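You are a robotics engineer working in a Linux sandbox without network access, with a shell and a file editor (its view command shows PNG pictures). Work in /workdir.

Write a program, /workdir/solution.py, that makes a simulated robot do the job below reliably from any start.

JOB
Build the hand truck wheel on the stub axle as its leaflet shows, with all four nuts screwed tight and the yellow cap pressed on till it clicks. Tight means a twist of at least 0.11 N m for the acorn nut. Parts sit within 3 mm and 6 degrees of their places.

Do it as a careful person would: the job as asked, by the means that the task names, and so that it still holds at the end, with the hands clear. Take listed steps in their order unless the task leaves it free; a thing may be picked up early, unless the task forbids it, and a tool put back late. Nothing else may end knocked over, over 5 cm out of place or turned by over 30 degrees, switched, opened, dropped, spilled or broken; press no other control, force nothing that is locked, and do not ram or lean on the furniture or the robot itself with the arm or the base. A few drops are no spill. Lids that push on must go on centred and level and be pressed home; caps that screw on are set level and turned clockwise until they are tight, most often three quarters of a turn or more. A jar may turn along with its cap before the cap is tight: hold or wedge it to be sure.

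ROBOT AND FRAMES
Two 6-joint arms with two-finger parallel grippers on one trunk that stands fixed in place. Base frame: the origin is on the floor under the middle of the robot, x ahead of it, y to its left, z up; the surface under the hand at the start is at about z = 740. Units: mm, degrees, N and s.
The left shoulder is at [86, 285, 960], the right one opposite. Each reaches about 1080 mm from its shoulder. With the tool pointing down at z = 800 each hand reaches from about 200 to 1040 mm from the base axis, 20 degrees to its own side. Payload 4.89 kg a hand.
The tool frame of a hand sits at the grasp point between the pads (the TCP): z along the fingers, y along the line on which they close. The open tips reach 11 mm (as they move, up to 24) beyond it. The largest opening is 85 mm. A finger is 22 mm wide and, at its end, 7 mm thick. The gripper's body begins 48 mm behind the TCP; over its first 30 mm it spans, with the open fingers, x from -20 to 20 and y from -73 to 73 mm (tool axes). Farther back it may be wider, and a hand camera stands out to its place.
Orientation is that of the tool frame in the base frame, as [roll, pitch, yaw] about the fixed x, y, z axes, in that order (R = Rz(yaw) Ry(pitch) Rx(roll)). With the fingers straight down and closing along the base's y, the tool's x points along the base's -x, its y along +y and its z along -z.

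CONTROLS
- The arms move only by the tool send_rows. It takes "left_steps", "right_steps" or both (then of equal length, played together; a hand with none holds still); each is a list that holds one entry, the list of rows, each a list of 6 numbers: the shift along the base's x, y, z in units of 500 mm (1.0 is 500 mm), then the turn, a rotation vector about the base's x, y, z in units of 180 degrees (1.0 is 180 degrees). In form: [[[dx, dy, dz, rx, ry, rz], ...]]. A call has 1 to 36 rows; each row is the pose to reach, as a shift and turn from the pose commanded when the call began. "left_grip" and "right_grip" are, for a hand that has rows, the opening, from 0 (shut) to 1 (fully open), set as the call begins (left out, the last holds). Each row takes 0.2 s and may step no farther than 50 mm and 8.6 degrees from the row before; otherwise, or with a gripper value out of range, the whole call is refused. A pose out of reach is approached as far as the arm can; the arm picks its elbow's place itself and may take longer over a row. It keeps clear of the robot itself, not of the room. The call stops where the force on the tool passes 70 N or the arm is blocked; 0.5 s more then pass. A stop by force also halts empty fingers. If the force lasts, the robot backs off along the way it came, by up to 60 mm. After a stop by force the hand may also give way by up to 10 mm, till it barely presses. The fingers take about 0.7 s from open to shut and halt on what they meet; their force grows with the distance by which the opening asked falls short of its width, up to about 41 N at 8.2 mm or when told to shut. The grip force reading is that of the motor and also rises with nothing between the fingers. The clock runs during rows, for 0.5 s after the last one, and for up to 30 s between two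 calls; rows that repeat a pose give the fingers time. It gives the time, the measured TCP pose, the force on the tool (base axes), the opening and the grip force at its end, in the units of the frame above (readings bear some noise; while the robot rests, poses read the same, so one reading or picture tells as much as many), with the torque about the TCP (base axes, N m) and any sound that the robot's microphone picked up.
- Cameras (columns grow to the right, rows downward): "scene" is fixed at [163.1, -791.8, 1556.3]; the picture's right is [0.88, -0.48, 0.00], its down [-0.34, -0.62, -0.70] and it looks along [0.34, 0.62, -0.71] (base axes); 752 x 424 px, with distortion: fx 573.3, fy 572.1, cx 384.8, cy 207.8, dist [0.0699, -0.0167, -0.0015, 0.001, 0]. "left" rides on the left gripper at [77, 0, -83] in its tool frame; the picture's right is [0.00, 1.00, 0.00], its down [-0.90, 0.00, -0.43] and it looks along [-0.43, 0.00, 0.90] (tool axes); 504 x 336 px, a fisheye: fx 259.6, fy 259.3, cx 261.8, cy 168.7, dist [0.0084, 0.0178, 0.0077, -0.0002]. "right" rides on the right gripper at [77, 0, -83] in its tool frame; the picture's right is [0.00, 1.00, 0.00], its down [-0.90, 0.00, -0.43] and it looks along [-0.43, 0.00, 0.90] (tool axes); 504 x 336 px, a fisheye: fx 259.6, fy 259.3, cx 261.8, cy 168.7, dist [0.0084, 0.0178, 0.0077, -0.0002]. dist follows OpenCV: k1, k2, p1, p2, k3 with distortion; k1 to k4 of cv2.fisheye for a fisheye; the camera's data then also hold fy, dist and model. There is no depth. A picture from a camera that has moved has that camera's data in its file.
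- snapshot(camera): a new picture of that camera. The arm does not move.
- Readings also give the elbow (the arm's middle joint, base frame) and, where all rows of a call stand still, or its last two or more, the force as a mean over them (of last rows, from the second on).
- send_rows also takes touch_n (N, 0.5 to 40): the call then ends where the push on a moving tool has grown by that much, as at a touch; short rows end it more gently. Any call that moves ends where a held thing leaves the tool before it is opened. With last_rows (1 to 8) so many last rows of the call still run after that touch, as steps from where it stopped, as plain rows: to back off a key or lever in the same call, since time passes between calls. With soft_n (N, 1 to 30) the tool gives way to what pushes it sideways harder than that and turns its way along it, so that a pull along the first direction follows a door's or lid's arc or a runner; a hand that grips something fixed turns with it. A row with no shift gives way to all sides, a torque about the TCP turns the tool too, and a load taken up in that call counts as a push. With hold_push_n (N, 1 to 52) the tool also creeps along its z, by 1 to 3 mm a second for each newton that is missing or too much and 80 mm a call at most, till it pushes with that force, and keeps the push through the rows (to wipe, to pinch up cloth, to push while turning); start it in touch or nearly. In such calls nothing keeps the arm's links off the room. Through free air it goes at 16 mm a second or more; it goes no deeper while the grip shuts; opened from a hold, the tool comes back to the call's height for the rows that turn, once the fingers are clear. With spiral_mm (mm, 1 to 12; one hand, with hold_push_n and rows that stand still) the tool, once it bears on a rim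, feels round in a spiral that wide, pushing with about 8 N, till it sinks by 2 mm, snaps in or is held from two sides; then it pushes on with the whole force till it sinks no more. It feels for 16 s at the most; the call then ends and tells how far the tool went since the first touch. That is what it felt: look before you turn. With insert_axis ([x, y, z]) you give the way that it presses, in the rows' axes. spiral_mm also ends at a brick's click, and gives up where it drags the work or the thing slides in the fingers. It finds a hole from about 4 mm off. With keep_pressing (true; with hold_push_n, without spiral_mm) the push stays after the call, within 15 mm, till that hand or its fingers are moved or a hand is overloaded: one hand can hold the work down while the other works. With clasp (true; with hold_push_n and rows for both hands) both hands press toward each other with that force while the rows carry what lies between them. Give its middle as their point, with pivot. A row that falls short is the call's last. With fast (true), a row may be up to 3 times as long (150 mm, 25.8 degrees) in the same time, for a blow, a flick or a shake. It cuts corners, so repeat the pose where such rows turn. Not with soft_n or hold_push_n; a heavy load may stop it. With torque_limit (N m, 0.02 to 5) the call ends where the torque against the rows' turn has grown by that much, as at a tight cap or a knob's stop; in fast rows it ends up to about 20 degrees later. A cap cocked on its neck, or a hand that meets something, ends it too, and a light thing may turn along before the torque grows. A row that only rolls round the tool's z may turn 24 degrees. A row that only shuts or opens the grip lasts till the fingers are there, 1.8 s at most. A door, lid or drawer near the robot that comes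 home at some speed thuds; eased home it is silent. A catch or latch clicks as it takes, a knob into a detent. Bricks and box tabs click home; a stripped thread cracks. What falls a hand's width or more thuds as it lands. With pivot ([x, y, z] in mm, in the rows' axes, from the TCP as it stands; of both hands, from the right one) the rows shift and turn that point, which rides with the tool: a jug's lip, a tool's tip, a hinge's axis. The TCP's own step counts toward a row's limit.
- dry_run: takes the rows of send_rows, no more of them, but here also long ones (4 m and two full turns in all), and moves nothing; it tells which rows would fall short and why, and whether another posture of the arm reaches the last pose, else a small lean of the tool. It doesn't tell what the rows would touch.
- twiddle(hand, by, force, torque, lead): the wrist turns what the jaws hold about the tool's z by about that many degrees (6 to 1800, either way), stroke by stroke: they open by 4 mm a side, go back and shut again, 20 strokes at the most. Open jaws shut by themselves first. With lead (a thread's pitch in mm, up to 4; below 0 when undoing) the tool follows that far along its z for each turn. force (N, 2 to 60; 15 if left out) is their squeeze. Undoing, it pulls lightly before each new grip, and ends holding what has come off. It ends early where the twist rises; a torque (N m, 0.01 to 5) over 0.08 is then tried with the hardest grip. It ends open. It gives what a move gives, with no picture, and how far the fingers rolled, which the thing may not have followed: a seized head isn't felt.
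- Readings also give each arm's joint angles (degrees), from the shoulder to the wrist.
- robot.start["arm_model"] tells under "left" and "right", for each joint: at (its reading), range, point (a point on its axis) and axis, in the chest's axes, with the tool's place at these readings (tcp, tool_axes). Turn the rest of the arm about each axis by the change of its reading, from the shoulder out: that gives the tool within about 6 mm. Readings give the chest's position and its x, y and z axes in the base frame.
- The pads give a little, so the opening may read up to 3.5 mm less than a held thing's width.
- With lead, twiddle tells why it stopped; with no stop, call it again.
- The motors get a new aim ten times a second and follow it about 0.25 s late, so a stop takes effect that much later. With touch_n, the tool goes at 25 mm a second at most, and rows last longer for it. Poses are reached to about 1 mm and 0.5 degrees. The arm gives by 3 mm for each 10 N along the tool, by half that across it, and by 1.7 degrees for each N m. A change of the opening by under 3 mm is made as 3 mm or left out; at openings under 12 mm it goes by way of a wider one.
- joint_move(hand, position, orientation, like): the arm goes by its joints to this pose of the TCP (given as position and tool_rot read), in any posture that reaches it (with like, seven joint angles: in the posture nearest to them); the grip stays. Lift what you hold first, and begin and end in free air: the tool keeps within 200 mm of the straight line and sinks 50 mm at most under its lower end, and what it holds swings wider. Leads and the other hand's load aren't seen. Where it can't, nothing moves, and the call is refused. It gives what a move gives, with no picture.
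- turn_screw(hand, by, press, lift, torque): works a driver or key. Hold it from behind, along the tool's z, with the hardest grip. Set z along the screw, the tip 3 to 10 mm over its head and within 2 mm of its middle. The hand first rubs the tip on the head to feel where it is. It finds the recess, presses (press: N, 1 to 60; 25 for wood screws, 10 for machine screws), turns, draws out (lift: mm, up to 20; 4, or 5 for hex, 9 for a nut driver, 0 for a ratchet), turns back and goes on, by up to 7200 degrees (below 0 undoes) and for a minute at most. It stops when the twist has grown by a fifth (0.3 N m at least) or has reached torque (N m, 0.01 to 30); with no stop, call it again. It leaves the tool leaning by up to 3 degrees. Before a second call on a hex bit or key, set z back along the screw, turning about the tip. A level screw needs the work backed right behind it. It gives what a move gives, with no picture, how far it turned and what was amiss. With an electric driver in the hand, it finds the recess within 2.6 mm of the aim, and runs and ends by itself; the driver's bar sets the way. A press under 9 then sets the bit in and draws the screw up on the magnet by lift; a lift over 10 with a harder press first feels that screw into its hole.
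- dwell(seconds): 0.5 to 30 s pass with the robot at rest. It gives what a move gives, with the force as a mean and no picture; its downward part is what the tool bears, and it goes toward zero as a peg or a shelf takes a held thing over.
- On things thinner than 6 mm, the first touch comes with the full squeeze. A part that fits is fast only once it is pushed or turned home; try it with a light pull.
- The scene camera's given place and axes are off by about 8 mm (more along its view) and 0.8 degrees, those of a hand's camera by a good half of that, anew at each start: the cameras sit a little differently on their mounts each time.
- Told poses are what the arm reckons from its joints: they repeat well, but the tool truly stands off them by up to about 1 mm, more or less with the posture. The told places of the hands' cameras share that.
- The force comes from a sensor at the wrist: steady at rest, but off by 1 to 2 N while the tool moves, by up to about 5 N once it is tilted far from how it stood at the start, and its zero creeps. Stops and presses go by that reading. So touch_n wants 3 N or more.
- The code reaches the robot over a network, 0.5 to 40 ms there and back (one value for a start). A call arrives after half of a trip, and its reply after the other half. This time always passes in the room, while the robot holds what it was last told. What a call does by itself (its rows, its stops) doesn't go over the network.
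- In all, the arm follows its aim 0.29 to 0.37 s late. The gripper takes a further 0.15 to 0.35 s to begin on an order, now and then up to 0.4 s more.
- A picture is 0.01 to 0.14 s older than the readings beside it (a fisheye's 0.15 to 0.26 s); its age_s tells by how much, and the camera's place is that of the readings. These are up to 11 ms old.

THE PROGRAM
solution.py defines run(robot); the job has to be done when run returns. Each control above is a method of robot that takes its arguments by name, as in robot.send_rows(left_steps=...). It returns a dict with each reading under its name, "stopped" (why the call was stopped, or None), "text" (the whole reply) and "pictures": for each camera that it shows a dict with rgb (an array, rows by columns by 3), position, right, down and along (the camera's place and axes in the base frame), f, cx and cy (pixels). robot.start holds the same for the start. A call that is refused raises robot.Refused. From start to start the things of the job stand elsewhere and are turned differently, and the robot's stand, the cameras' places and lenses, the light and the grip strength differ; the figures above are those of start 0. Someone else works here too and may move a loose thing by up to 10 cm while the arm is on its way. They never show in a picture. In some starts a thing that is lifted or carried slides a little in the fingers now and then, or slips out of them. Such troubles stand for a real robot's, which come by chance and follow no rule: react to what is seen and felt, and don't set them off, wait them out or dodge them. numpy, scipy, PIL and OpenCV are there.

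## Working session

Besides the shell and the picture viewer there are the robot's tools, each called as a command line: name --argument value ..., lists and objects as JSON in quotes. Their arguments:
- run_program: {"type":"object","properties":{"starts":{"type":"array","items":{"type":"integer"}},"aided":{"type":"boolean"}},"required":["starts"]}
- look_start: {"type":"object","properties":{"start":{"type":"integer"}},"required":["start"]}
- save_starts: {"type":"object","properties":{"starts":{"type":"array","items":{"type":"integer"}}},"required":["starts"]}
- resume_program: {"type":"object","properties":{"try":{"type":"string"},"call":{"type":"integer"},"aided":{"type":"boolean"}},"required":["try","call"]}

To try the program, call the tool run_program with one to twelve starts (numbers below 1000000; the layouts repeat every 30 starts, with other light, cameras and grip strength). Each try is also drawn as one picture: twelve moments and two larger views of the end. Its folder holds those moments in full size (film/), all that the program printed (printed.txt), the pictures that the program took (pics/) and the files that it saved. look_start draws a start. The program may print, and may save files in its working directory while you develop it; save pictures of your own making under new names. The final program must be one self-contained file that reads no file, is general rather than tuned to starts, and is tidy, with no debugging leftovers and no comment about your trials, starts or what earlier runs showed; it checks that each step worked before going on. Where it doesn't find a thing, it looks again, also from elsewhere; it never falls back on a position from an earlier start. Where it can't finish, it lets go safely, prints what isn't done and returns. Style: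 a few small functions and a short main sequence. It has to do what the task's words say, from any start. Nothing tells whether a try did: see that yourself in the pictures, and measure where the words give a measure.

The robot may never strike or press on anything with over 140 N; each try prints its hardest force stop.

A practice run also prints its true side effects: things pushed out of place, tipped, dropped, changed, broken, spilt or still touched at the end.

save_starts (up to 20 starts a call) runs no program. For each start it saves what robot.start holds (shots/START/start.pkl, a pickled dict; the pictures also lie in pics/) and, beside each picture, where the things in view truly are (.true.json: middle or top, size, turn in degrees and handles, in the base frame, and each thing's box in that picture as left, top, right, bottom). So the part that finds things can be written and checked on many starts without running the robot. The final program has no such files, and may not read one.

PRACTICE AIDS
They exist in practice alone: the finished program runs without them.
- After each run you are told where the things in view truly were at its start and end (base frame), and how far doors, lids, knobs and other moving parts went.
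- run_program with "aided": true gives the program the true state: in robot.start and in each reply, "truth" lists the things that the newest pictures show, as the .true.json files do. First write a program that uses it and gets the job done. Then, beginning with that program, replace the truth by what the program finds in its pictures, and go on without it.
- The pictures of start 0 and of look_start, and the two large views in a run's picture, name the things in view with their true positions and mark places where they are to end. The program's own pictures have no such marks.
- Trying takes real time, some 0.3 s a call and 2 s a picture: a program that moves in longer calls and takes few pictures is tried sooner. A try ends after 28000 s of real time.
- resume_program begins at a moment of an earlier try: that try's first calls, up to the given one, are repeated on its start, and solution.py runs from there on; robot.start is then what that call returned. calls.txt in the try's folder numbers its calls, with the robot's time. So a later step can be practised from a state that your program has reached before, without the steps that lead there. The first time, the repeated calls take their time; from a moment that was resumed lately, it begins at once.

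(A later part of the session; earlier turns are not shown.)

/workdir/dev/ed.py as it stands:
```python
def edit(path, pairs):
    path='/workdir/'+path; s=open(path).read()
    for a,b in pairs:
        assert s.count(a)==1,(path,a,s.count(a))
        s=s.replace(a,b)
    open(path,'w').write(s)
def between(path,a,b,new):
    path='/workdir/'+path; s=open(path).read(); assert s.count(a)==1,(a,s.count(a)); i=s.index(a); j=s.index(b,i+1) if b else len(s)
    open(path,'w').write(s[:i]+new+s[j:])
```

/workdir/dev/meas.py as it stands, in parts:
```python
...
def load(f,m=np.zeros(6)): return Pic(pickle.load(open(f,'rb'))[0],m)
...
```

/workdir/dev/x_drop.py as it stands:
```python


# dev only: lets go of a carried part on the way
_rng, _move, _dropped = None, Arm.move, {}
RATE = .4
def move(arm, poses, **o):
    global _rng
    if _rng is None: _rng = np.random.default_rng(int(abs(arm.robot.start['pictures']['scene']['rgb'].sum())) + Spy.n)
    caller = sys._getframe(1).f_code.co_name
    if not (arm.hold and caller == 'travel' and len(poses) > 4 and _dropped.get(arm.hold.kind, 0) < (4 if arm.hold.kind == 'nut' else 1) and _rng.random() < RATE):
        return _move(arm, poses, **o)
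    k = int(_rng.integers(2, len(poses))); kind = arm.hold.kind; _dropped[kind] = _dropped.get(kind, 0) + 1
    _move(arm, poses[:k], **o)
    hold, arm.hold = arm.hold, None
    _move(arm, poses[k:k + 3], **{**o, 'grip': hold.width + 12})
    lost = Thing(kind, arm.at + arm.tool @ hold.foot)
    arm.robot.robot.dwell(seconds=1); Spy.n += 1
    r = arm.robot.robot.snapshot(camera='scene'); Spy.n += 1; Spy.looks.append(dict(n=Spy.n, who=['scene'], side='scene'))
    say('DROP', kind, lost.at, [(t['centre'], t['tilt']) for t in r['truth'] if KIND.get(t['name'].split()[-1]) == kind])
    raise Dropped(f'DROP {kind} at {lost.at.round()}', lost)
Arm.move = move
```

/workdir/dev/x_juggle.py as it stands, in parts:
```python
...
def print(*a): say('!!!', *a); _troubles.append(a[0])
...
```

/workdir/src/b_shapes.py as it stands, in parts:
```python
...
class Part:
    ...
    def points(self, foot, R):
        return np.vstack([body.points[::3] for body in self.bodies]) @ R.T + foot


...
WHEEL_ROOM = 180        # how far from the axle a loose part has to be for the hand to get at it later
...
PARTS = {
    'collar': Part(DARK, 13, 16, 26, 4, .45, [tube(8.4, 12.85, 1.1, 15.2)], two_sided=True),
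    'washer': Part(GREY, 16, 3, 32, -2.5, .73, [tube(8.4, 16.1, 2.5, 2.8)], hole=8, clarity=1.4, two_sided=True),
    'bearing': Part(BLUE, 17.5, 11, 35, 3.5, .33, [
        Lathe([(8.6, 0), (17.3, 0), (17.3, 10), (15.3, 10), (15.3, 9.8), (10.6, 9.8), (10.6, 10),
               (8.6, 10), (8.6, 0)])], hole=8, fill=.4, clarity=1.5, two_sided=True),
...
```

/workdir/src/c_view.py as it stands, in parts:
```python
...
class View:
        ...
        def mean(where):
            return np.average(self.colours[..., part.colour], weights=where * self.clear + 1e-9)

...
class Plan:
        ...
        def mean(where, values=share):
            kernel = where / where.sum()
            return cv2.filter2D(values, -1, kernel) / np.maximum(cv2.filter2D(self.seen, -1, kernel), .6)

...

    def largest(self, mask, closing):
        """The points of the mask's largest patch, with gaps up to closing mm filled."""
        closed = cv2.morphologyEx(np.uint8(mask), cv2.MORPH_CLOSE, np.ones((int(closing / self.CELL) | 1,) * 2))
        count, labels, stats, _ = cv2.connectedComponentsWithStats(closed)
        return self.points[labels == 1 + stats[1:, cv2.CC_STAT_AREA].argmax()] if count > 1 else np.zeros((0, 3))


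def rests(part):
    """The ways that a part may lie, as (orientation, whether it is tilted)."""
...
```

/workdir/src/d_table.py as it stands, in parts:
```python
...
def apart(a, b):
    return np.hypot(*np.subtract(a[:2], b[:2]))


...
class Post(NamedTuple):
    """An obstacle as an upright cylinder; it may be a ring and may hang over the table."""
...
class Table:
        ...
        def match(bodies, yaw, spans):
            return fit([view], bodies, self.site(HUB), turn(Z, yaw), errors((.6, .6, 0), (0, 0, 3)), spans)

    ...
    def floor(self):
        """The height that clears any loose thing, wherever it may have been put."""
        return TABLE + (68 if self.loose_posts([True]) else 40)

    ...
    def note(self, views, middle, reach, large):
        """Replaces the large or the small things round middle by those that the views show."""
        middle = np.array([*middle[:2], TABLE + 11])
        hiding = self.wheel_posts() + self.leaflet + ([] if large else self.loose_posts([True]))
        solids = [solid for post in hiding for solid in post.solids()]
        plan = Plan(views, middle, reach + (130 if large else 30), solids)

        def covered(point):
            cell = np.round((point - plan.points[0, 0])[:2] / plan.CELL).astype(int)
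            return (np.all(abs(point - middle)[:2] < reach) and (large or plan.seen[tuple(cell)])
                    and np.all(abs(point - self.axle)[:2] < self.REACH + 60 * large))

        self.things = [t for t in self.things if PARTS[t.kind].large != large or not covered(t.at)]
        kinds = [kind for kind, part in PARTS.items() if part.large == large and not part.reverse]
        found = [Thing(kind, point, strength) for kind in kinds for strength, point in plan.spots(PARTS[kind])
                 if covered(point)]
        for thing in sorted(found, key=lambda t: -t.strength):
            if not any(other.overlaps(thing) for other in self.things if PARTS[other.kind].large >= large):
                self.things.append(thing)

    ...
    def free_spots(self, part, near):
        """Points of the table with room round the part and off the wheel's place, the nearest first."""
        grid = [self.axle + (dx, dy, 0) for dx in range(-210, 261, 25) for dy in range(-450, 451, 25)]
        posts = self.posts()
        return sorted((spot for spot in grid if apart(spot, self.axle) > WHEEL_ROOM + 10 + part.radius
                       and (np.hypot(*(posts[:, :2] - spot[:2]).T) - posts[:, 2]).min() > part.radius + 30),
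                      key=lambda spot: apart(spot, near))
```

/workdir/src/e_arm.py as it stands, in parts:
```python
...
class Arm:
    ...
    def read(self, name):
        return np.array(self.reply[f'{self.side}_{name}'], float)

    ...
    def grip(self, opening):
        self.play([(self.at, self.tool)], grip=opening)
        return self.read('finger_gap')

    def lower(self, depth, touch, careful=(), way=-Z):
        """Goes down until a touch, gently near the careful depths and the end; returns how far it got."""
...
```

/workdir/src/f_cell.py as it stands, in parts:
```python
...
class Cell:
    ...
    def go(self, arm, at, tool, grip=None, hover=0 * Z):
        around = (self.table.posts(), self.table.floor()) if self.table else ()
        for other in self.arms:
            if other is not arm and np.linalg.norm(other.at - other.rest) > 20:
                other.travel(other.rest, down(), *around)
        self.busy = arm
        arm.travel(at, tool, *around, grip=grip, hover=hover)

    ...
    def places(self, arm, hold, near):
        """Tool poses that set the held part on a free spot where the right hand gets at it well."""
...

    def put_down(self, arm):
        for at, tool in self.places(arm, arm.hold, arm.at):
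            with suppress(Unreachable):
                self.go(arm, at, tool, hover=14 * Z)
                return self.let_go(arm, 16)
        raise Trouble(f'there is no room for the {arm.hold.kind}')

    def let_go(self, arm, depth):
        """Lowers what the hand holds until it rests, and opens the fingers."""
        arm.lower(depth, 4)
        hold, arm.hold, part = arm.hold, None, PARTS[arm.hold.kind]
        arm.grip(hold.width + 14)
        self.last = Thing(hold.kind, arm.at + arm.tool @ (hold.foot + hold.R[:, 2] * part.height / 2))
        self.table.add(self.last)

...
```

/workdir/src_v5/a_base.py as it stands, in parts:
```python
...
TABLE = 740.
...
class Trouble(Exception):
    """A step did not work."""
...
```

```bash
cd /workdir && python3 - <<'E'
import sys; sys.path.insert(0,'dev')
from ed import *
edit('src/d_table.py',[
("""        def covered(point):
            cell = np.round((point - plan.points[0, 0])[:2] / plan.CELL).astype(int)
            return (np.all(abs(point - middle)[:2] < reach) and (large or plan.seen[tuple(cell)])
                    and np.all(abs(point - self.axle)[:2] < self.REACH + 60 * large))

        self.things = [t for t in self.things if PARTS[t.kind].large != large or not covered(t.at)]
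""","""        def inside(point, margin=0):
            return (np.all(abs(point - middle)[:2] < reach - margin)
                    and np.all(abs(point - self.axle)[:2] < self.REACH + 60 * large))

        def replaced(thing):
            part = PARTS[thing.kind]
            return (part.large == large and inside(thing.at, 25 if large else 8)
                    and plan.coverage(thing.at, part.radius) > .75)

        self.things = [thing for thing in self.things if not replaced(thing)]
"""),
("""                 if covered(point)]
""","""                 if inside(point) and (large or plan.coverage(point, 1))]
"""),
("apart(spot, self.axle) > WHEEL_ROOM + 10 + part.radius\n","apart(spot, self.axle) > WHEEL_ROOM + 10 + min(part.radius, 20)\n")])
edit('src/c_view.py',[
("""    def largest(self""",'''    def coverage(self, point, radius):
        """The share of a disc that has been seen."""
        return self.seen[np.linalg.norm((self.points - point)[..., :2], axis=2) < radius].mean()

    def largest(self''')])
edit('src/f_cell.py',[
("""    def put_down(self, arm):
        for at, tool in self.places(arm, arm.hold, arm.at):
            with suppress(Unreachable):
                self.go(arm, at, tool, hover=14 * Z)
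                return self.let_go(arm, 16)
""","""    def put_down(self, arm):
        height = self.table.floor() - TABLE
        for at, tool in self.places(arm, arm.hold, arm.at):
            with suppress(Unreachable):
                self.go(arm, at, tool, hover=height * Z)
                if arm.lower(height - 10, 7) > height - 14:
                    return self.let_go(arm, 12)
                self.table.rests.append(Post(*at[:2], 50, TABLE + height))
                raise Trouble(f'the place for the {arm.hold.kind} is not free')
""")])
E
grep -n "rests" src/*.py
```

```text
src/c_view.py:174:def rests(part):
src/c_view.py:205:    for R, tilted in rests(part):
src/d_table.py:70:        self.things, self.mounted, self.leaflet, self.rests = [], [], [], []
src/d_table.py:134:        loose = [post for post in self.loose_posts(without=without) + self.rests
src/d_table.py:140:        return self.wheel_posts() + self.rests + ([] if PARTS[kind].large else self.loose_posts([True]))
src/f_cell.py:76:    """The two arms at the table; one works while the other rests."""
src/f_cell.py:155:        table.rests = [Post(*thing.at[:2], 25, TABLE + 14) for thing in table.things if thing.kind == 'washer']
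src/f_cell.py:319:                self.table.rests.append(Post(*at[:2], 50, TABLE + height))
src/f_cell.py:324:        """Lowers what the hand holds until it rests, and opens the fingers."""
```

```bash
cd /workdir && python3 - <<'E'
import sys; sys.path.insert(0,'dev')
from ed import *
between('src/f_cell.py',"    def put_down(self, arm):","    def let_go(self",'''    def put_down(self, arm):
        """Sets the held part on the nearest free spot; it goes down gently, in case something is there now."""
        height, taken = self.table.floor() - TABLE, []
        for at, tool in self.places(arm, arm.hold, arm.at):
            if all(apart(at, spot) > 120 for spot in taken):
                with suppress(Unreachable):
                    self.go(arm, at, tool, hover=height * Z)
                    if arm.lower(height - 10, 7) > height - 14:
                        return self.let_go(arm, 12)
                    taken.append(at)
        raise Trouble(f'there is no room for the {arm.hold.kind}')

''')
E
sed -n 305,335p src/f_cell.py; python3 dev/build.py extra dev/x_drop.py
```

```text
        taker.travel(at, tool, self.table.posts(), grip=hold.width + 19, hover=-50 * tool[:, 2])
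        taker.close_on(hold, -50 * tool[:, 2])
        self.busy, taker.way_out, giver.hold = taker, [], None
        giver.way_out = [(giver.at - 70 * giver.tool[:, 2], giver.tool)]
        giver.grip(held.width + 19)
        return taker

    def put_down(self, arm):
        """Sets the held part on the nearest free spot; it goes down gently, in case something is there now."""
        height, taken = self.table.floor() - TABLE, []
        for at, tool in self.places(arm, arm.hold, arm.at):
            if all(apart(at, spot) > 120 for spot in taken):
                with suppress(Unreachable):
                    self.go(arm, at, tool, hover=height * Z)
                    if arm.lower(height - 10, 7) > height - 14:
                        return self.let_go(arm, 12)
                    taken.append(at)
        raise Trouble(f'there is no room for the {arm.hold.kind}')

    def let_go(self, arm, depth):
        """Lowers what the hand holds until it rests, and opens the fingers."""
        arm.lower(depth, 4)
        hold, arm.hold, part = arm.hold, None, PARTS[arm.hold.kind]
        arm.grip(hold.width + 14)
        self.last = Thing(hold.kind, arm.at + arm.tool @ (hold.foot + hold.R[:, 2] * part.height / 2))
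        self.table.add(self.last)

    def recover(self, trouble):
        """Empties the hand after a setback."""
        print(trouble.args[0])
        self.setbacks, arm = self.setbacks + 1, self.busy
1600 lines
```

run_program --starts '[63,64,69,73,77,81,84,87]' --aided true

```text
start 63: the program ran to its end; ended at 3391 s after 2374 calls; force stops 0; side effects: none; picture: runs/034_start63/film.png
truly, at the start (base frame, mm): axle collar middle [358.0, -427.0, 748.0], turned 57.0 degrees; axle washer middle [730.0, -328.0, 755.0], turned -90.0 degrees; ball bearing middle [461.0, -365.0, 745.0], turned 61.0 degrees; wheel hub middle [680.0, -99.0, 766.0], turned -25.0 degrees; spacer sleeve middle [603.0, -326.0, 752.0], turned -102.0 degrees; ball bearing middle [703.0, -226.0, 745.0], turned 75.0 degrees; foam tire middle [502.0, 134.0, 766.0], turned 71.0 degrees; rim plate middle [561.0, -549.0, 746.0], turned 94.0 degrees; axle washer middle [730.0, -392.0, 755.0], turned -90.0 degrees; acorn nut middle [570.0, 344.0, 747.0], turned -176.0 degrees; acorn nut middle [696.0, 138.0, 747.0], turned -29.0 degrees; acorn nut middle [676.0, 265.0, 747.0], turned 46.0 degrees; acorn nut middle [581.0, 299.0, 747.0], turned -124.0 degrees; axle cap middle [450.0, -180.0, 751.0], turned 23.0 degrees; wheel leaflet middle [891.0, -208.0, 873.0], turned -88.0 degrees
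truly, at the end (base frame, mm): ball bearing middle [565.0, -150.0, 814.0], turned 90.0 degrees; wheel hub middle [566.0, -151.0, 799.0], turned 1.0 degrees; foam tire middle [565.0, -150.0, 795.0], turned 140.0 degrees; rim plate middle [565.0, -150.0, 813.0], turned 1.0 degrees; axle washer middle [565.0, -150.0, 821.0], turned -19.0 degrees; acorn nut middle [593.0, -177.0, 821.0], turned -74.0 degrees; acorn nut middle [592.0, -124.0, 821.0], turned 166.0 degrees; acorn nut middle [539.0, -124.0, 821.0], turned 75.0 degrees; acorn nut middle [539.0, -178.0, 821.0], turned 168.0 degrees; axle cap middle [565.0, -150.0, 834.0], turned 26.0 degrees; filter cover middle [540.0, 760.0, 773.0], turned -90.0 degrees
[117] DROP collar at [ 486. -161.  849.]
[161] no collar found
[235] DROP washer at [ 602. -191.  855.]
[372] DROP sleeve at [ 570. -176.  853.]
[434] no sleeve found
[506] DROP bearing at [ 552. -178.  853.]
[573] DROP tire at [529.  22. 840.]
[630] DROP rim at [ 565. -150.  853.]
[743] no rim found
[853] no rim found
[958] no rim found
[1070] no rim found
[1182] no rim found
[1290] no rim found
[1384] no rim found
[1483] no rim found
[1571] no rim found
[1658] no rim found
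[1747] no rim found
[1785] the fingers met something over the rim
[1793] DROP upturned rim at [427. -81. 998.]
[1898] no rim found
[1984] no rim found
[2080] no rim found
[2177] no rim found
[2264] no rim found
[2350] no rim found
[2421] no rim found
[2638] DROP nut at [655. 149. 808.]
[2907] the nut slipped out of the fingers
[3111] DROP nut at [572. -63. 844.]
[3391] The wheel is built.

start 64: the program ran to its end; ended at 1279 s after 837 calls; force stops 0; side effects: none; picture: runs/034_start64/film.png
truly, at the start (base frame, mm): axle collar middle [725.0, -155.0, 748.0], turned -173.0 degrees; axle washer middle [780.0, -378.0, 755.0], turned -90.0 degrees; ball bearing middle [730.0, -293.0, 745.0], turned 157.0 degrees; wheel hub middle [508.0, -297.0, 766.0], turned -78.0 degrees; spacer sleeve middle [749.0, -209.0, 752.0], turned 83.0 degrees; ball bearing middle [681.0, -414.0, 745.0], turned 143.0 degrees; foam tire middle [454.0, -20.0, 766.0], turned 174.0 degrees; rim plate middle [517.0, -518.0, 746.0], turned -5.0 degrees; axle washer middle [780.0, -442.0, 755.0], turned -90.0 degrees; acorn nut middle [680.0, -95.0, 747.0], turned -126.0 degrees; acorn nut middle [867.0, 113.0, 747.0], turned 99.0 degrees; acorn nut middle [705.0, 121.0, 747.0], turned 68.0 degrees; acorn nut middle [550.0, 135.0, 747.0], turned 38.0 degrees; axle cap middle [643.0, -327.0, 751.0], turned -140.0 degrees; wheel leaflet middle [944.0, -184.0, 873.0], turned -89.0 degrees
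truly, at the end (base frame, mm): axle collar middle [615.0, -200.0, 762.0], turned -164.0 degrees; axle washer middle [616.0, -200.0, 771.0], turned -120.0 degrees; ball bearing middle [615.0, -199.0, 778.0], turned 151.0 degrees; wheel hub middle [615.0, -199.0, 799.0], turned -92.0 degrees; spacer sleeve middle [615.0, -200.0, 796.0], turned -120.0 degrees; ball bearing middle [615.0, -200.0, 814.0], turned 148.0 degrees; foam tire middle [615.0, -199.0, 795.0], turned 125.0 degrees; rim plate middle [615.0, -199.0, 813.0], turned -2.0 degrees; axle washer middle [615.0, -200.0, 821.0], turned -88.0 degrees; acorn nut middle [589.0, -171.0, 821.0], turned 102.0 degrees; acorn nut middle [641.0, -227.0, 821.0], turned 42.0 degrees; acorn nut middle [643.0, -173.0, 821.0], turned 162.0 degrees; acorn nut middle [587.0, -225.0, 821.0], turned -44.0 degrees; axle cap middle [615.0, -200.0, 834.0], turned 161.0 degrees
[250] the sleeve slipped out of the fingers
[352] the rim slipped out of the fingers
[406] DROP nut at [675.  -1. 786.]
[640] DROP nut at [554. 175. 780.]
[679] DROP nut at [ 585. -225.  853.]
[1034] DROP nut at [710.  84. 787.]
[1279] The wheel is built.

start 69: the program ran to its end; ended at 1350 s after 883 calls; force stops 0; side effects: none; picture: runs/034_start69/film.png
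truly, at the start (base frame, mm): axle collar middle [778.0, -507.0, 748.0], turned 104.0 degrees; axle washer middle [878.0, -273.0, 755.0], turned -88.0 degrees; ball bearing middle [470.0, -327.0, 745.0], turned 116.0 degrees; wheel hub middle [745.0, -304.0, 766.0], turned -121.0 degrees; spacer sleeve middle [869.0, -125.0, 752.0], turned 56.0 degrees; ball bearing middle [860.0, -445.0, 745.0], turned -12.0 degrees; foam tire middle [757.0, 199.0, 766.0], turned 171.0 degrees; rim plate middle [590.0, -547.0, 746.0], turned 143.0 degrees; axle washer middle [880.0, -342.0, 755.0], turned -90.0 degrees; acorn nut middle [564.0, 61.0, 747.0], turned 130.0 degrees; acorn nut middle [889.0, 343.0, 747.0], turned 102.0 degrees; acorn nut middle [669.0, 31.0, 747.0], turned -77.0 degrees; acorn nut middle [841.0, 381.0, 747.0], turned -11.0 degrees; axle cap middle [1015.0, -389.0, 751.0], turned 18.0 degrees
truly, at the end (base frame, mm): ball bearing middle [715.0, -100.0, 814.0], turned 117.0 degrees; wheel hub middle [716.0, -100.0, 799.0], turned -92.0 degrees; foam tire middle [715.0, -100.0, 795.0], turned -173.0 degrees; rim plate middle [716.0, -100.0, 813.0], turned 87.0 degrees; axle washer middle [715.0, -100.0, 821.0], turned -20.0 degrees; acorn nut middle [688.0, -126.0, 821.0], turned -74.0 degrees; acorn nut middle [742.0, -128.0, 821.0], turned -19.0 degrees; acorn nut middle [744.0, -74.0, 821.0], turned -135.0 degrees; acorn nut middle [690.0, -72.0, 821.0], turned -18.0 degrees; axle cap middle [715.0, -100.0, 834.0], turned 83.0 degrees
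[220] DROP sleeve at [ 715. -100.  853.]
[273] DROP tire at [724. -45. 853.]
[332] DROP rim at [ 707. -130.  853.]
[361] DROP upturned rim at [ 623. -126.  947.]
[707] DROP nut at [742. 190. 808.]
[925] DROP nut at [751. 208. 821.]
[968] DROP nut at [630. 175. 808.]
[1007] DROP nut at [658. 198. 815.]
[1264] DROP cap at [ 742. -155.  853.]
[1350] The wheel is built.

start 73: the program ran to its end; ended at 1143 s after 784 calls; force stops 0; side effects: none; picture: runs/034_start73/film.png
truly, at the start (base frame, mm): axle collar middle [453.0, -417.0, 748.0], turned -102.0 degrees; axle washer middle [730.0, -328.0, 755.0], turned -90.0 degrees; ball bearing middle [385.0, -351.0, 745.0], turned -70.0 degrees; wheel hub middle [382.0, -230.0, 766.0], turned 17.0 degrees; spacer sleeve middle [555.0, -296.0, 752.0], turned -88.0 degrees; ball bearing middle [747.0, -577.0, 745.0], turned 36.0 degrees; foam tire middle [561.0, 26.0, 766.0], turned 143.0 degrees; rim plate middle [438.0, -572.0, 746.0], turned 9.0 degrees; axle washer middle [730.0, -392.0, 755.0], turned -90.0 degrees; acorn nut middle [582.0, 280.0, 747.0], turned -83.0 degrees; acorn nut middle [787.0, 186.0, 747.0], turned -177.0 degrees; acorn nut middle [504.0, 197.0, 747.0], turned 161.0 degrees; acorn nut middle [685.0, 351.0, 747.0], turned -36.0 degrees; axle cap middle [890.0, -370.0, 751.0], turned 43.0 degrees; wheel leaflet middle [848.0, -75.0, 873.0], turned -90.0 degrees
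truly, at the end (base frame, mm): axle washer middle [565.0, -150.0, 821.0], turned -111.0 degrees; ball bearing middle [565.0, -150.0, 778.0], turned -77.0 degrees; wheel hub middle [566.0, -150.0, 799.0], turned -2.0 degrees; spacer sleeve middle [565.0, -150.0, 796.0], turned -59.0 degrees; ball bearing middle [565.0, -150.0, 814.0], turned -3.0 degrees; foam tire middle [565.0, -150.0, 795.0], turned 128.0 degrees; rim plate middle [566.0, -150.0, 813.0], turned 87.0 degrees; axle washer middle [565.0, -149.0, 771.0], turned -91.0 degrees; acorn nut middle [538.0, -176.0, 821.0], turned -164.0 degrees; acorn nut middle [592.0, -178.0, 821.0], turned -49.0 degrees; acorn nut middle [593.0, -124.0, 821.0], turned -137.0 degrees; acorn nut middle [540.0, -122.0, 821.0], turned -135.0 degrees; axle cap middle [565.0, -150.0, 834.0], turned 79.0 degrees
[208] DROP bearing at [ 698. -462.  808.]
[293] DROP rim at [ 502. -361.  805.]
[526] DROP nut at [642.  43. 781.]
[556] DROP nut at [510. 298. 785.]
[885] DROP nut at [625. -45. 836.]
[1086] the cap slipped out of the fingers
[1143] The wheel is built.

start 77: the program ran to its end; ended at 1393 s after 910 calls; force stops 0; side effects: none; picture: runs/034_start77/film.png
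truly, at the start (base frame, mm): axle collar middle [875.0, -113.0, 748.0], turned -7.0 degrees; axle washer middle [880.0, -278.0, 755.0], turned -90.0 degrees; ball bearing middle [695.0, -409.0, 745.0], turned -128.0 degrees; wheel hub middle [563.0, -125.0, 766.0], turned 16.0 degrees; spacer sleeve middle [771.0, -244.0, 752.0], turned -94.0 degrees; ball bearing middle [815.0, -396.0, 745.0], turned 70.0 degrees; foam tire middle [685.0, 150.0, 766.0], turned -20.0 degrees; rim plate middle [584.0, -430.0, 746.0], turned 94.0 degrees; axle washer middle [879.0, -335.0, 755.0], turned -89.0 degrees; acorn nut middle [911.0, 131.0, 747.0], turned -89.0 degrees; acorn nut middle [982.0, 176.0, 747.0], turned 125.0 degrees; acorn nut middle [864.0, -43.0, 747.0], turned -27.0 degrees; acorn nut middle [761.0, 400.0, 747.0], turned 30.0 degrees; axle cap middle [1018.0, -401.0, 751.0], turned 126.0 degrees
truly, at the end (base frame, mm): axle washer middle [715.0, -100.0, 821.0], turned 128.0 degrees; wheel hub middle [715.0, -99.0, 799.0], turned 1.0 degrees; ball bearing middle [715.0, -100.0, 814.0], turned -179.0 degrees; foam tire middle [714.0, -99.0, 795.0], turned -65.0 degrees; rim plate middle [715.0, -99.0, 813.0], turned 90.0 degrees; acorn nut middle [688.0, -126.0, 821.0], turned -74.0 degrees; acorn nut middle [688.0, -72.0, 821.0], turned -136.0 degrees; acorn nut middle [742.0, -72.0, 821.0], turned 44.0 degrees; acorn nut middle [742.0, -126.0, 821.0], turned -45.0 degrees; axle cap middle [715.0, -100.0, 834.0], turned 132.0 degrees
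[171] DROP nut at [ 804. -133.  818.]
[198] DROP nut at [ 777. -271.  808.]
[224] DROP nut at [ 704. -300.  808.]
[335] the bearing slipped out of the fingers
[384] the tire slipped out of the fingers
[468] the fingers missed the nut
[501] the fingers missed the nut
[536] DROP nut at [ 738. -345.  788.]
[1276] DROP washer at [ 735. -122.  856.]
[1393] The wheel is built.

start 81: the program ran to its end; ended at 2005 s after 1359 calls; force stops 1, the hardest at 96 N; side effects: none; picture: runs/034_start81/film.png
truly, at the start (base frame, mm): axle collar middle [573.0, -167.0, 748.0], turned -80.0 degrees; axle washer middle [830.0, -178.0, 755.0], turned -90.0 degrees; ball bearing middle [556.0, -112.0, 745.0], turned -70.0 degrees; wheel hub middle [497.0, 16.0, 766.0], turned -136.0 degrees; spacer sleeve middle [766.0, -28.0, 752.0], turned 136.0 degrees; ball bearing middle [686.0, -523.0, 745.0], turned 135.0 degrees; foam tire middle [651.0, 254.0, 766.0], turned 22.0 degrees; rim plate middle [626.0, -330.0, 746.0], turned 63.0 degrees; axle washer middle [827.0, -243.0, 755.0], turned -91.0 degrees; acorn nut middle [810.0, 268.0, 747.0], turned -177.0 degrees; acorn nut middle [463.0, 354.0, 747.0], turned 135.0 degrees; acorn nut middle [669.0, 95.0, 747.0], turned 177.0 degrees; acorn nut middle [837.0, 195.0, 747.0], turned -30.0 degrees; axle cap middle [811.0, -426.0, 751.0], turned 121.0 degrees
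truly, at the end (base frame, mm): wheel hub middle [665.0, 1.0, 799.0], turned -178.0 degrees; ball bearing middle [665.0, 0.0, 814.0], turned -179.0 degrees; foam tire middle [665.0, 2.0, 795.0], turned 157.0 degrees; rim plate middle [665.0, 1.0, 813.0], turned 92.0 degrees; axle washer middle [665.0, 0.0, 821.0], turned -17.0 degrees; acorn nut middle [639.0, -26.0, 821.0], turned 139.0 degrees; acorn nut middle [637.0, 27.0, 821.0], turned -133.0 degrees; acorn nut middle [691.0, 29.0, 821.0], turned 171.0 degrees; acorn nut middle [692.0, -25.0, 821.0], turned 48.0 degrees; axle cap middle [665.0, 0.0, 834.0], turned 156.0 degrees
[143] DROP bearing at [664.   0. 853.]
[172] DROP nut at [504. 126. 808.]
[195] the fingers missed the nut
[211] the fingers missed the nut
[227] the fingers missed the nut
[242] the fingers missed the nut
[255] the fingers met something over the nut
[267] the fingers met something over the nut
[282] the fingers missed the nut
[295] the fingers met something over the nut
[318] the fingers missed the nut
[336] the fingers met something over the nut
[352] the fingers missed the nut
[364] the fingers met something over the nut
[382] the fingers missed the nut
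[398] the fingers missed the nut
[411] the fingers met something over the nut
[428] the fingers missed the nut
[441] the fingers met something over the nut
[457] the fingers missed the nut
[473] the fingers missed the nut
[488] the fingers missed the nut
[503] the fingers missed the nut
[516] the fingers met something over the nut
[532] the fingers met something over the nut
[543] the fingers met something over the nut
[558] the fingers missed the nut
[575] the fingers missed the nut
[590] the fingers missed the nut
[604] the fingers missed the nut
[618] the fingers met something over the nut
[638] DROP hub at [664.   1. 853.]
[721] DROP tire at [662.  29. 853.]
[800] no tire found
[874] no tire found
[965] no tire found
[1031] DROP rim at [ 647. -149.  840.]
[1445] DROP nut at [468. 314. 787.]
[1700] DROP nut at [696. -22. 853.]
[1773] DROP nut at [694. -24. 853.]
[1980] DROP cap at [664.   0. 853.]
[2005] The wheel is built.

start 84: the program ran to its end; ended at 3931 s after 2834 calls; force stops 2, the hardest at 115 N; side effects: none; picture: runs/034_start84/film.png
truly, at the start (base frame, mm): axle collar middle [455.0, -167.0, 748.0], turned -128.0 degrees; axle washer middle [730.0, -378.0, 755.0], turned -90.0 degrees; ball bearing middle [657.0, -527.0, 745.0], turned -111.0 degrees; wheel hub middle [523.0, -446.0, 766.0], turned -108.0 degrees; spacer sleeve middle [376.0, -285.0, 752.0], turned 166.0 degrees; ball bearing middle [704.0, -604.0, 745.0], turned -162.0 degrees; foam tire middle [572.0, 2.0, 766.0], turned -177.0 degrees; rim plate middle [473.0, -649.0, 746.0], turned 67.0 degrees; axle washer middle [721.0, -446.0, 753.0], turned -87.0 degrees; acorn nut middle [490.0, 219.0, 747.0], turned 173.0 degrees; acorn nut middle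 [539.0, 172.0, 747.0], turned 168.0 degrees; acorn nut middle [377.0, 166.0, 747.0], turned -33.0 degrees; acorn nut middle [738.0, 72.0, 747.0], turned -113.0 degrees; axle cap middle [678.0, -240.0, 751.0], turned 74.0 degrees; wheel leaflet middle [889.0, -200.0, 873.0], turned -90.0 degrees
truly, at the end (base frame, mm): wheel hub middle [565.0, -200.0, 799.0], turned 166.0 degrees; ball bearing middle [565.0, -200.0, 814.0], turned 106.0 degrees; foam tire middle [565.0, -200.0, 795.0], turned -43.0 degrees; rim plate middle [565.0, -200.0, 813.0], turned -14.0 degrees; axle washer middle [542.0, -310.0, 741.0], turned -102.0 degrees; acorn nut middle [545.0, -167.0, 821.0], turned 62.0 degrees; acorn nut middle [585.0, -232.0, 821.0], turned 92.0 degrees; acorn nut middle [532.0, -219.0, 821.0], turned 155.0 degrees; acorn nut middle [597.0, -180.0, 821.0], turned 155.0 degrees; axle cap middle [658.0, -477.0, 754.0], turned -31.0 degrees; filter cover middle [540.0, 710.0, 773.0], turned -90.0 degrees
[86] DROP collar at [ 564. -199.  853.]
[113] DROP washer at [ 564. -199.  853.]
[140] the fingers missed the washer
[165] the fingers missed the washer
[222] the washer slipped out of the fingers
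[304] DROP cap at [ 704. -156.  808.]
[354] the hub slipped out of the fingers
[469] DROP tire at [ 565. -199.  853.]
[555] no tire found
[636] no tire found
[716] no tire found
[815] no tire found
[842] the fingers missed the tire
[950] no tire found
[1044] no tire found
[1143] no tire found
[1231] no tire found
[1314] no tire found
[1390] no tire found
[1488] no tire found
[1599] no tire found
[1693] no tire found
[1714] the fingers missed the tire
[1809] no tire found
[1875] there is no room for the tire
[1903] there is no room for the tire
[1933] there is no room for the tire
[1986] DROP rim at [ 528. -379.  836.]
[2186] DROP nut at [537. 161. 816.]
[2426] DROP nut at [486. 222. 808.]
[2462] the nut slipped out of the fingers
[2792] the washer slipped out of the fingers
[2880] no washer found
[2918] the fingers missed the washer
[3022] no washer found
[3051] the fingers missed the washer
[3072] the fingers missed the washer
[3095] the fingers missed the washer
[3114] the fingers missed the washer
[3133] the fingers missed the washer
[3178] the fingers missed the washer
[3208] the fingers missed the washer
[3319] no washer found
[3347] the fingers missed the washer
[3374] the fingers missed the washer
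[3393] the fingers missed the washer
[3412] the fingers missed the washer
[3439] the fingers missed the washer
[3540] no washer found
[3572] the fingers missed the washer
[3592] the fingers missed the washer
[3611] the fingers missed the washer
[3629] the fingers missed the washer
[3649] the fingers missed the washer
[3750] no washer found
[3785] the fingers missed the washer
[3805] the fingers missed the washer
[3830] the fingers missed the washer
[3850] the fingers missed the washer
[3871] the fingers missed the washer
[3926] the fingers missed the washer
[3931] Not done: washer, cap

start 87: the program ran to its end; ended at 1374 s after 883 calls; force stops 0; side effects: none; picture: runs/034_start87/film.png
truly, at the start (base frame, mm): axle collar middle [801.0, -301.0, 748.0], turned -129.0 degrees; axle washer middle [730.0, -228.0, 755.0], turned -90.0 degrees; ball bearing middle [550.0, -251.0, 745.0], turned -86.0 degrees; wheel hub middle [428.0, -145.0, 766.0], turned 78.0 degrees; spacer sleeve middle [702.0, -141.0, 752.0], turned 104.0 degrees; ball bearing middle [720.0, -399.0, 745.0], turned -13.0 degrees; foam tire middle [454.0, 172.0, 766.0], turned 172.0 degrees; rim plate middle [390.0, -420.0, 746.0], turned 22.0 degrees; axle washer middle [730.0, -292.0, 755.0], turned -90.0 degrees; acorn nut middle [669.0, 459.0, 747.0], turned 62.0 degrees; acorn nut middle [507.0, 383.0, 747.0], turned -10.0 degrees; acorn nut middle [673.0, 172.0, 747.0], turned -11.0 degrees; acorn nut middle [677.0, 40.0, 747.0], turned -16.0 degrees; axle cap middle [522.0, -347.0, 751.0], turned 23.0 degrees; wheel leaflet middle [836.0, 42.0, 873.0], turned -89.0 degrees
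truly, at the end (base frame, mm): wheel hub middle [566.0, -51.0, 799.0], turned 92.0 degrees; ball bearing middle [565.0, -50.0, 814.0], turned 31.0 degrees; foam tire middle [566.0, -51.0, 795.0], turned 174.0 degrees; rim plate middle [566.0, -51.0, 813.0], turned 93.0 degrees; axle washer middle [565.0, -50.0, 821.0], turned -66.0 degrees; acorn nut middle [540.0, -79.0, 821.0], turned -41.0 degrees; acorn nut middle [591.0, -23.0, 821.0], turned 168.0 degrees; acorn nut middle [593.0, -77.0, 821.0], turned 168.0 degrees; acorn nut middle [538.0, -25.0, 821.0], turned -40.0 degrees; axle cap middle [565.0, -50.0, 834.0], turned 57.0 degrees
[230] the fingers missed the sleeve
[257] DROP sleeve at [577. -73. 853.]
[340] DROP bearing at [ 656. -254.  808.]
[479] DROP nut at [481. 200. 780.]
[873] DROP nut at [540. -22. 853.]
[908] the fingers missed the nut
[1374] The wheel is built.
```

```bash
cd /workdir && for r in 81 84; do grep -n -B6 -A3 "passed its limit" runs/034_start$r/log.txt | cut -c1-250; echo; done; grep -n "^DROP" runs/034_start{63,81,84}/log.txt | cut -c1-260
```

```text
641-  684 t915 l travel 12 {'fast': True} p[ 450.   519.1 1099.5] F[ 0.9 -0.6 -0.2] Tz0.01 gap85.3 q[-34, -15, 109, 94, 90, -34]   
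642-  686 t918 r travel 10 {'fast': True, 'grip': 85} p[ 592.7 -308.  1040.2] F[-0.2 -0.3  1.3] Tz0.02 gap85.3 q[-1, 13, 88, 90, 93, -12]   
643-  689 t920 r travel 8 {'fast': True, 'grip': 85} p[ 754.3 -297.1 1039.5] F[ 1.1  0.5 -0.6] Tz0.0 gap85.3 q[-2, 24, 80, 112, 87, -18]   
644-  692 t923 r travel 11 {'fast': True, 'grip': 85} p[ 592.2  -29.4 1039.8] F[0.6 0.1 0.3] Tz0.05 gap85.3 q[22, 27, 70, 87, 83, 36]   
645-  695 t925 r travel 8 {'fast': True, 'grip': 85} p[ 754.6   32.1 1039.8] F[ 1.   0.5 -0.6] Tz0.01 gap85.3 q[24, 42, 50, 102, 92, 8]   
646-  698 t931 r travel 9 {'fast': True, 'grip': 85} p[710.   11.8 888.8] F[-1.9 -2.3 59. ] Tz0.36 gap86.7 q[14, 56, 46, 77, 58, 53]   
647:  699 t932 r travel 1  p[711.5  12.5 887.5] F[-1.   3.4 10.6] Tz0.14 gap86.4 q[14, 57, 43, 74, 59, 54] stopped in row 1 (right hand): the force on the tool passed its limit at 96  
648-  701 t933 r look_at.spin 4  p[720.1   8.8 893.4] F[20.8 -2.5  8.8] Tz0.77 gap85.5 q[15, 56, 43, 76, 62, 143]   
649-  704 t941 r travel 17 {'fast': True, 'grip': 85} p[582.6 -21.6 898. ] F[0.7 0.2 0.5] Tz0.01 gap85.3 q[25, 29, 90, 117, 89, -67]   
650-  706 t942 r look_at.spin 4  p[582.3 -22.3 897.8] F[0.9 0.2 0.1] Tz0.01 gap85.3 q[25, 28, 91, 119, 89, 23]   

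85-  129 t148 r look_at.spin 4  p[ 576.9 -194.1  902.5] F[-1.2  0.  -0.1] Tz-0.01 gap85.2 q[10, 17, 107, 124, 90, -35]   
86- MEASURE #130 merit 2.5 clarity 0.53 washer c[ 556.12 -205.47  796.3 ] tilt 95.1 yaw -84.6 dir -139 | err [-63.88 -20.47  48.3 ] true tilt 23 yaw -177.0
87- MEASURE #130 merit 5.0 clarity 0.71 washer c[ 567.13 -208.52  839.95] tilt 88.9 yaw 2.9 dir -128 | err [-52.87 -23.52  91.95] true tilt 23 yaw -177.0
88- MEASURE #130 merit 5.1 clarity 0.72 washer c[ 574.7  -202.38  820.92] tilt 90.1 yaw -131.1 dir -50 | err [-45.3  -17.38  72.92] true tilt 23 yaw -177.0
89-EXAMINE washer [ 612.97 -192.06  749.67] 0.00 for washer
90-  132 t152 r travel 6 {'fast': True, 'grip': 85} p[ 613.1 -192.1  825.8] F[ 0.1 -0.9  1.1] Tz0.01 gap85.2 q[9, 28, 106, 133, 90, -35]   
91:  134 t153 r look_at.spin 4  p[ 606.8 -167.8  825.5] F[0.1 4.5 0.2] Tz-0.29 gap84.8 q[12, 28, 105, 132, 89, -95] stopped in row 4 (right hand): the force on the tool passed its limit at 11  
92- MEASURE #135 merit 14.6 clarity 1.16 washer c[ 620.15 -194.33  747.24] tilt 21.6 yaw -6.9 dir 173 | err [ 0.15 -9.33 -0.76] true tilt 23 yaw -177.0
93- MEASURE #135 merit 9.8 clarity 0.94 washer c[ 620.82 -197.97  758.99] tilt 29.9 yaw 11.3 dir -174 | err [  0.82 -12.97  10.99] true tilt 23 yaw -177.0
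94- FIT recognise #135 moved [-0.   -0.01  0.  ] turned [-0.  -0.  -0.3] len 550 sharp 1.48 washer c[ 620.15 -194.33  747.28] tilt 21.6 yaw -7.2 dir 173 | err [ 0.15 -9.33 -0.72] true tilt 23 yaw -177.0
--
101-!!! the fingers missed the washer
102-  143 t166 r travel 2  p[ 629.2 -195.6  821.2] F[-0.3 -0.6  0.5] Tz-0.05 gap50.8 q[8, 31, 98, 123, 88, -166]   
103-  144 t171 r travel 18 {'fast': True, 'grip': 85} p[ 564.4 -199.3  868.2] F[-0.5  0.   0.3] Tz-0.01 gap84.8 q[10, 18, 112, 130, 90, 99]   
104- FIT height_over_seat #145 moved [ 0.09  0.64 -2.22] turned [-0.53  0.3   0.  ] len 249 sharp 1.01 washer c[ 564.41 -198.41  769.28] tilt 0.6 yaw 0.0 dir -120 | err [-59.59 -17.41  22.28] true tilt 19 yaw -177.0
105-EXAMINE washer [ 620.15 -194.33  747.28] 0.00 for washer
106-  147 t175 r travel 16 {'fast': True, 'grip': 85} p[ 620.2 -194.2  823.6] F[-0.2 -0.5  0.5] Tz0.0 gap84.8 q[9, 28, 105, 133, 90, -126]   
107:  149 t177 r look_at.spin 4  p[ 622.8 -216.3  823.8] F[ 0.9 -3.4 -0.5] Tz0.12 gap84.8 q[7, 28, 105, 133, 91, -81] stopped in row 4 (right hand): the force on the tool passed its limit at 79  
108- MEASURE #150 merit 28.3 clarity 1.63 washer c[ 623.12 -181.26  746.21] tilt 20.0 yaw -4.1 dir 176 | err [-0.88 -0.26 -0.79] true tilt 19 yaw -177.0
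109- MEASURE #150 merit 9.1 clarity 0.91 washer c[ 628.13 -186.93  761.13] tilt 18.8 yaw 27.6 dir -146 | err [ 4.13 -5.93 14.13] true tilt 19 yaw -177.0
110- MEASURE #150 merit 6.9 clarity 0.86 nut c[ 625.71 -188.95  743.57] tilt 92.8 yaw 97.3 dir 175 | err [-112.29 -260.95   -3.43] true tilt 90 yaw -113.0

runs/034_start63/log.txt:53:DROP collar [ 486.08 -160.51  849.25] [([318.0, 57.0, 752.0], 90)]
runs/034_start63/log.txt:119:DROP washer [ 601.57 -190.68  855.37] [([642.0, -234.0, 741.0], 0), ([730.0, -392.0, 755.0], 0)]
runs/034_start63/log.txt:216:DROP sleeve [ 570.13 -175.59  853.19] [([568.0, -374.0, 751.0], 90)]
runs/034_start63/log.txt:295:DROP bearing [ 551.71 -177.71  853.1 ] [([573.0, -308.0, 745.0], 0)]
runs/034_start63/log.txt:347:DROP tire [528.58  21.9  840.19] [([514.0, 80.0, 766.0], 0)]
runs/034_start63/log.txt:386:DROP rim [ 565.17 -150.15  853.12] [([565.0, -224.0, 827.0], 6)]
runs/034_start63/log.txt:842:DROP upturned rim [427.09 -81.33 997.92] []
runs/034_start63/log.txt:1174:DROP nut [654.77 149.08 808.04] [([570.0, 344.0, 747.0], 90), ([594.0, -124.0, 821.0], 0), ([641.0, 185.0, 747.0], 98), ([581.0, 299.0, 747.0], 90)]
runs/034_start63/log.txt:1441:DROP nut [571.57 -63.15 844.35] [([543.0, 28.0, 748.0], 90), ([596.0, -130.0, 821.0], 0), ([543.0, -119.0, 821.0], 0), ([533.0, -171.0, 821.0], 0)]
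runs/034_start81/log.txt:82:DROP bearing [664.33   0.4  853.1 ] [([665.0, 0.0, 778.0], 0), ([686.0, -523.0, 745.0], 0)]
runs/034_start81/log.txt:103:DROP nut [504.49 125.65 807.83] [([810.0, 268.0, 747.0], 90), ([463.0, 354.0, 747.0], 90), ([505.0, 124.0, 747.0], 90), ([837.0, 195.0, 747.0], 90)]
runs/034_start81/log.txt:501:DROP hub [664.23   0.6  852.92] [([665.0, 0.0, 799.0], 0)]
runs/034_start81/log.txt:569:DROP tire [661.93  28.56 853.14] [([673.0, 57.0, 816.0], 41)]
runs/034_start81/log.txt:697:DROP rim [ 646.58 -149.47  839.89] [([637.0, -223.0, 746.0], 0)]
runs/034_start81/log.txt:934:DROP nut [468.12 314.29 787.39] [([644.0, -31.0, 821.0], 0), ([412.0, 294.0, 747.0], 98), ([688.0, 31.0, 821.0], 0), ([844.0, 277.0, 747.0], 98)]
runs/034_start81/log.txt:1075:DROP nut [695.74 -22.08 853.43] [([641.0, -31.0, 821.0], 0), ([687.0, 30.0, 821.0], 0), ([683.0, 5.0, 831.0], 0)]
runs/034_start81/log.txt:1125:DROP nut [693.63 -23.55 853.05] [([640.0, -29.0, 821.0], 0), ([636.0, 24.0, 821.0], 0), ([689.0, 29.0, 821.0], 0), ([682.0, -53.0, 829.0], 0)]
runs/034_start81/log.txt:1257:DROP cap [664.33   0.35 853.21] [([665.0, 0.0, 835.0], 0)]
runs/034_start84/log.txt:38:DROP collar [ 564.43 -198.96  852.97] [([565.0, -200.0, 762.0], 0)]
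runs/034_start84/log.txt:59:DROP washer [ 564.19 -199.05  852.93] [([614.0, -193.0, 749.0], 0), ([721.0, -446.0, 753.0], 49)]
runs/034_start84/log.txt:193:DROP cap [ 703.56 -156.31  807.66] [([682.0, -187.0, 751.0], 180)]
runs/034_start84/log.txt:309:DROP tire [ 564.79 -198.54  853.14] [([563.0, -161.0, 810.0], 34)]
runs/034_start84/log.txt:925:DROP rim [ 527.64 -378.56  835.86] [([514.0, -446.0, 746.0], 0)]
runs/034_start84/log.txt:1047:DROP nut [537.19 160.63 816.42] [([490.0, 219.0, 747.0], 90), ([538.0, 172.0, 747.0], 90), ([377.0, 166.0, 747.0], 90), ([584.0, -166.0, 821.0], 0)]
runs/034_start84/log.txt:1186:DROP nut [485.59 221.9  808.26] [([489.0, 219.0, 747.0], 90), ([529.0, 251.0, 752.0], 0), ([542.0, -230.0, 821.0], 0), ([589.0, -169.0, 821.0], 0)]
```

```bash
cd /workdir && cat > dev/t_slips.py <<'E'
import glob,re,pickle,numpy as np,collections
rows=[]
for f in sorted(glob.glob('/workdir/runs/0[1-9]*/log.txt')):
    try: s=pickle.load(open(f.replace('log.txt','states.pkl'),'rb')); ax=s[min(s)]['axle']
    except Exception: continue
    L=open(f).read().split('\n'); last=None; grip=None
    for l in L:
        m=re.match(r'\s+(\d+) t(\d+) [rl] (\S+) (\d+) .*?p\[([^\]]+)\]',l)
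        if m:
            last=(m[3],int(m[2]),np.array(m[5].split(),float))
            if "'grip': 0}" in l: grip=last
        m=re.match(r'!!! the (.*) slipped out',l)
        if m: rows.append((m[1],f.split('/')[-2],last[0],last[1]-grip[1],round(np.hypot(*(last[2]-ax)[:2])),round(np.hypot(*(last[2]-grip[2])[:2])),round(last[2][2])))
for r in sorted(rows): print(*r)
E
python3 dev/t_slips.py
```

```text
bearing 018_start59 go.travel 2 145 223 849
bearing 020_start43 go.travel 3 44 226 880
bearing 020_start46 go.travel 2 376 41 836
bearing 020_start49 go.travel 3 263 249 835
bearing 021_start57 go.travel 2 317 64 834
bearing 022_start63 travel 3 16 141 880
bearing 022_start63 travel 3 94 197 864
bearing 024_start72 travel 2 1 117 880
bearing 025_start72 travel 3 126 321 855
bearing 025_start73 travel 2 91 180 865
bearing 026_start75 sink.lower 6 2 2 875
bearing 026_start79 travel 2 290 77 834
bearing 027_start82 travel 2 97 111 867
bearing 027_start83 travel 2 83 14 867
bearing 027_start90 travel 1 446 0 880
bearing 028_start113 go.travel 1 93 52 842
bearing 028_start94 go.travel 2 99 49 837
bearing 034_start77 travel 1 289 24 835
cap 018_start59 go.travel 2 212 171 826
cap 018_start59 go.travel 3 337 1 941
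cap 028_start112 go.travel 3 266 192 827
cap 028_start114 go.travel 4 207 172 783
cap 028_start94 go.travel 2 133 6 835
cap 034_start73 travel 2 392 0 890
collar 024_start69 travel 1 364 48 837
hub 025_start69 travel 1 187 19 867
hub 034_start84 travel 2 124 126 889
nut 016_start32 go.travel 2 307 17 809
nut 016_start32 go.travel 6 293 195 804
nut 016_start33 go.travel 7 478 95 776
nut 016_start38 go.travel 8 328 54 810
nut 018_start59 go.travel 1 20 4 882
nut 018_start59 go.travel 1 20 5 881
nut 018_start59 go.travel 4 104 310 865
nut 020_start43 go.travel 3 212 245 830
nut 020_start48 go.travel 6 224 307 776
nut 021_start36 go.travel 2 170 74 844
nut 021_start56 go.travel 2 293 49 812
nut 021_start57 go.travel 2 160 93 854
nut 022_start61 travel 1 258 1 810
nut 022_start61 travel 2 156 20 838
nut 022_start63 travel 2 405 49 834
nut 022_start63 travel 5 444 68 818
nut 022_start63 travel 6 287 75 783
nut 022_start64 travel 4 189 16 838
nut 024_start69 travel 3 328 194 804
nut 024_start70 travel 3 160 216 863
nut 024_start70 travel 4 333 52 809
nut 024_start71 travel 2 152 152 862
nut 024_start71 travel 3 187 157 834
nut 024_start73 travel 3 354 11 811
nut 024_start75 travel 1 255 46 835
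nut 024_start75 travel 2 297 80 836
nut 024_start76 travel 2 357 2 808
nut 024_start76 travel 4 294 23 809
nut 024_start77 travel 2 234 5 810
nut 025_start69 travel 2 173 90 814
nut 025_start69 travel 2 188 152 835
nut 025_start71 travel 3 87 148 872
nut 025_start72 travel 1 196 13 807
nut 025_start72 travel 2 210 5 804
nut 026_start71 travel 2 204 0 808
nut 026_start71 travel 5 232 69 780
nut 026_start72 travel 1 171 32 823
nut 026_start72 travel 2 144 60 864
nut 026_start76 travel 2 236 9 810
nut 026_start76 travel 3 249 50 812
nut 026_start77 travel 2 241 12 808
nut 026_start77 travel 4 105 144 837
nut 026_start77 travel 27 124 131 862
nut 026_start78 travel 1 37 1 888
nut 026_start79 travel 3 145 89 860
nut 027_start82 travel 2 421 5 837
nut 027_start83 travel 2 336 32 804
nut 027_start84 travel 3 200 164 815
nut 027_start90 travel 2 186 9 812
nut 027_start90 travel 2 200 0 804
nut 027_start90 travel 4 211 176 798
nut 028_start113 go.travel 2 94 158 869
nut 028_start94 go.travel 1 318 17 805
nut 028_start98 go.travel 3 206 13 814
nut 032_start61 go.travel 6 204 133 784
nut 034_start63 travel 2 310 115 834
nut 034_start84 travel 2 427 9 841
rim 022_start61 travel 3 227 243 832
rim 024_start69 travel 2 416 47 805
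rim 025_start70 travel 2 283 128 809
rim 026_start71 travel 2 247 143 816
rim 026_start72 travel 1 382 39 805
rim 026_start75 travel 1 198 0 861
rim 026_start75 travel 2 143 110 864
rim 026_start75 travel 33 265 197 788
rim 027_start82 travel 2 226 159 844
rim 027_start82 travel 2 362 22 835
rim 028_start114 go.travel 2 336 122 806
rim 028_start97 go.travel 1 295 29 805
rim 028_start97 go.travel 2 252 223 826
rim 032_start61 go.travel 3 220 250 834
rim 034_start64 travel 1 256 77 806
sleeve 021_start42 go.travel 3 78 132 872
sleeve 021_start57 go.travel 2 81 83 873
sleeve 022_start65 travel 2 200 129 839
sleeve 024_start72 travel 1 196 14 841
sleeve 025_start71 travel 1 349 46 839
sleeve 027_start84 travel 2 112 1 836
sleeve 027_start89 travel 2 68 34 882
sleeve 027_start90 travel 3 125 281 859
sleeve 034_start64 travel 2 67 67 877
tire 020_start49 go.travel 2 91 0 900
tire 020_start49 slip_on.lower 8 73 103 876
tire 021_start30 go.travel 2 120 75 904
tire 022_start63 travel 1 197 22 862
tire 025_start69 travel 3 137 171 907
tire 025_start73 travel 1 136 2 896
tire 026_start69 travel 2 250 37 862
tire 027_start84 travel 1 200 16 873
tire 028_start114 go.travel 2 128 32 897
tire 028_start98 go.travel 2 88 77 900
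tire 034_start77 travel 2 193 22 862
upturned rim 033_start67 go.travel 2 457 39 881
washer 016_start33 go.travel 3 107 136 842
washer 024_start70 travel 1 233 59 805
washer 024_start71 travel 1 33 1 879
washer 024_start75 travel 2 94 149 855
washer 026_start72 travel 1 234 3 803
washer 026_start72 travel 1 296 1 831
washer 026_start77 travel 3 0 131 877
washer 027_start83 travel 1 69 27 871
washer 027_start84 travel 3 202 143 804
washer 028_start95 go.travel 2 137 106 834
washer 034_start84 travel 1 216 9 832
washer 034_start84 travel 3 101 186 874
```

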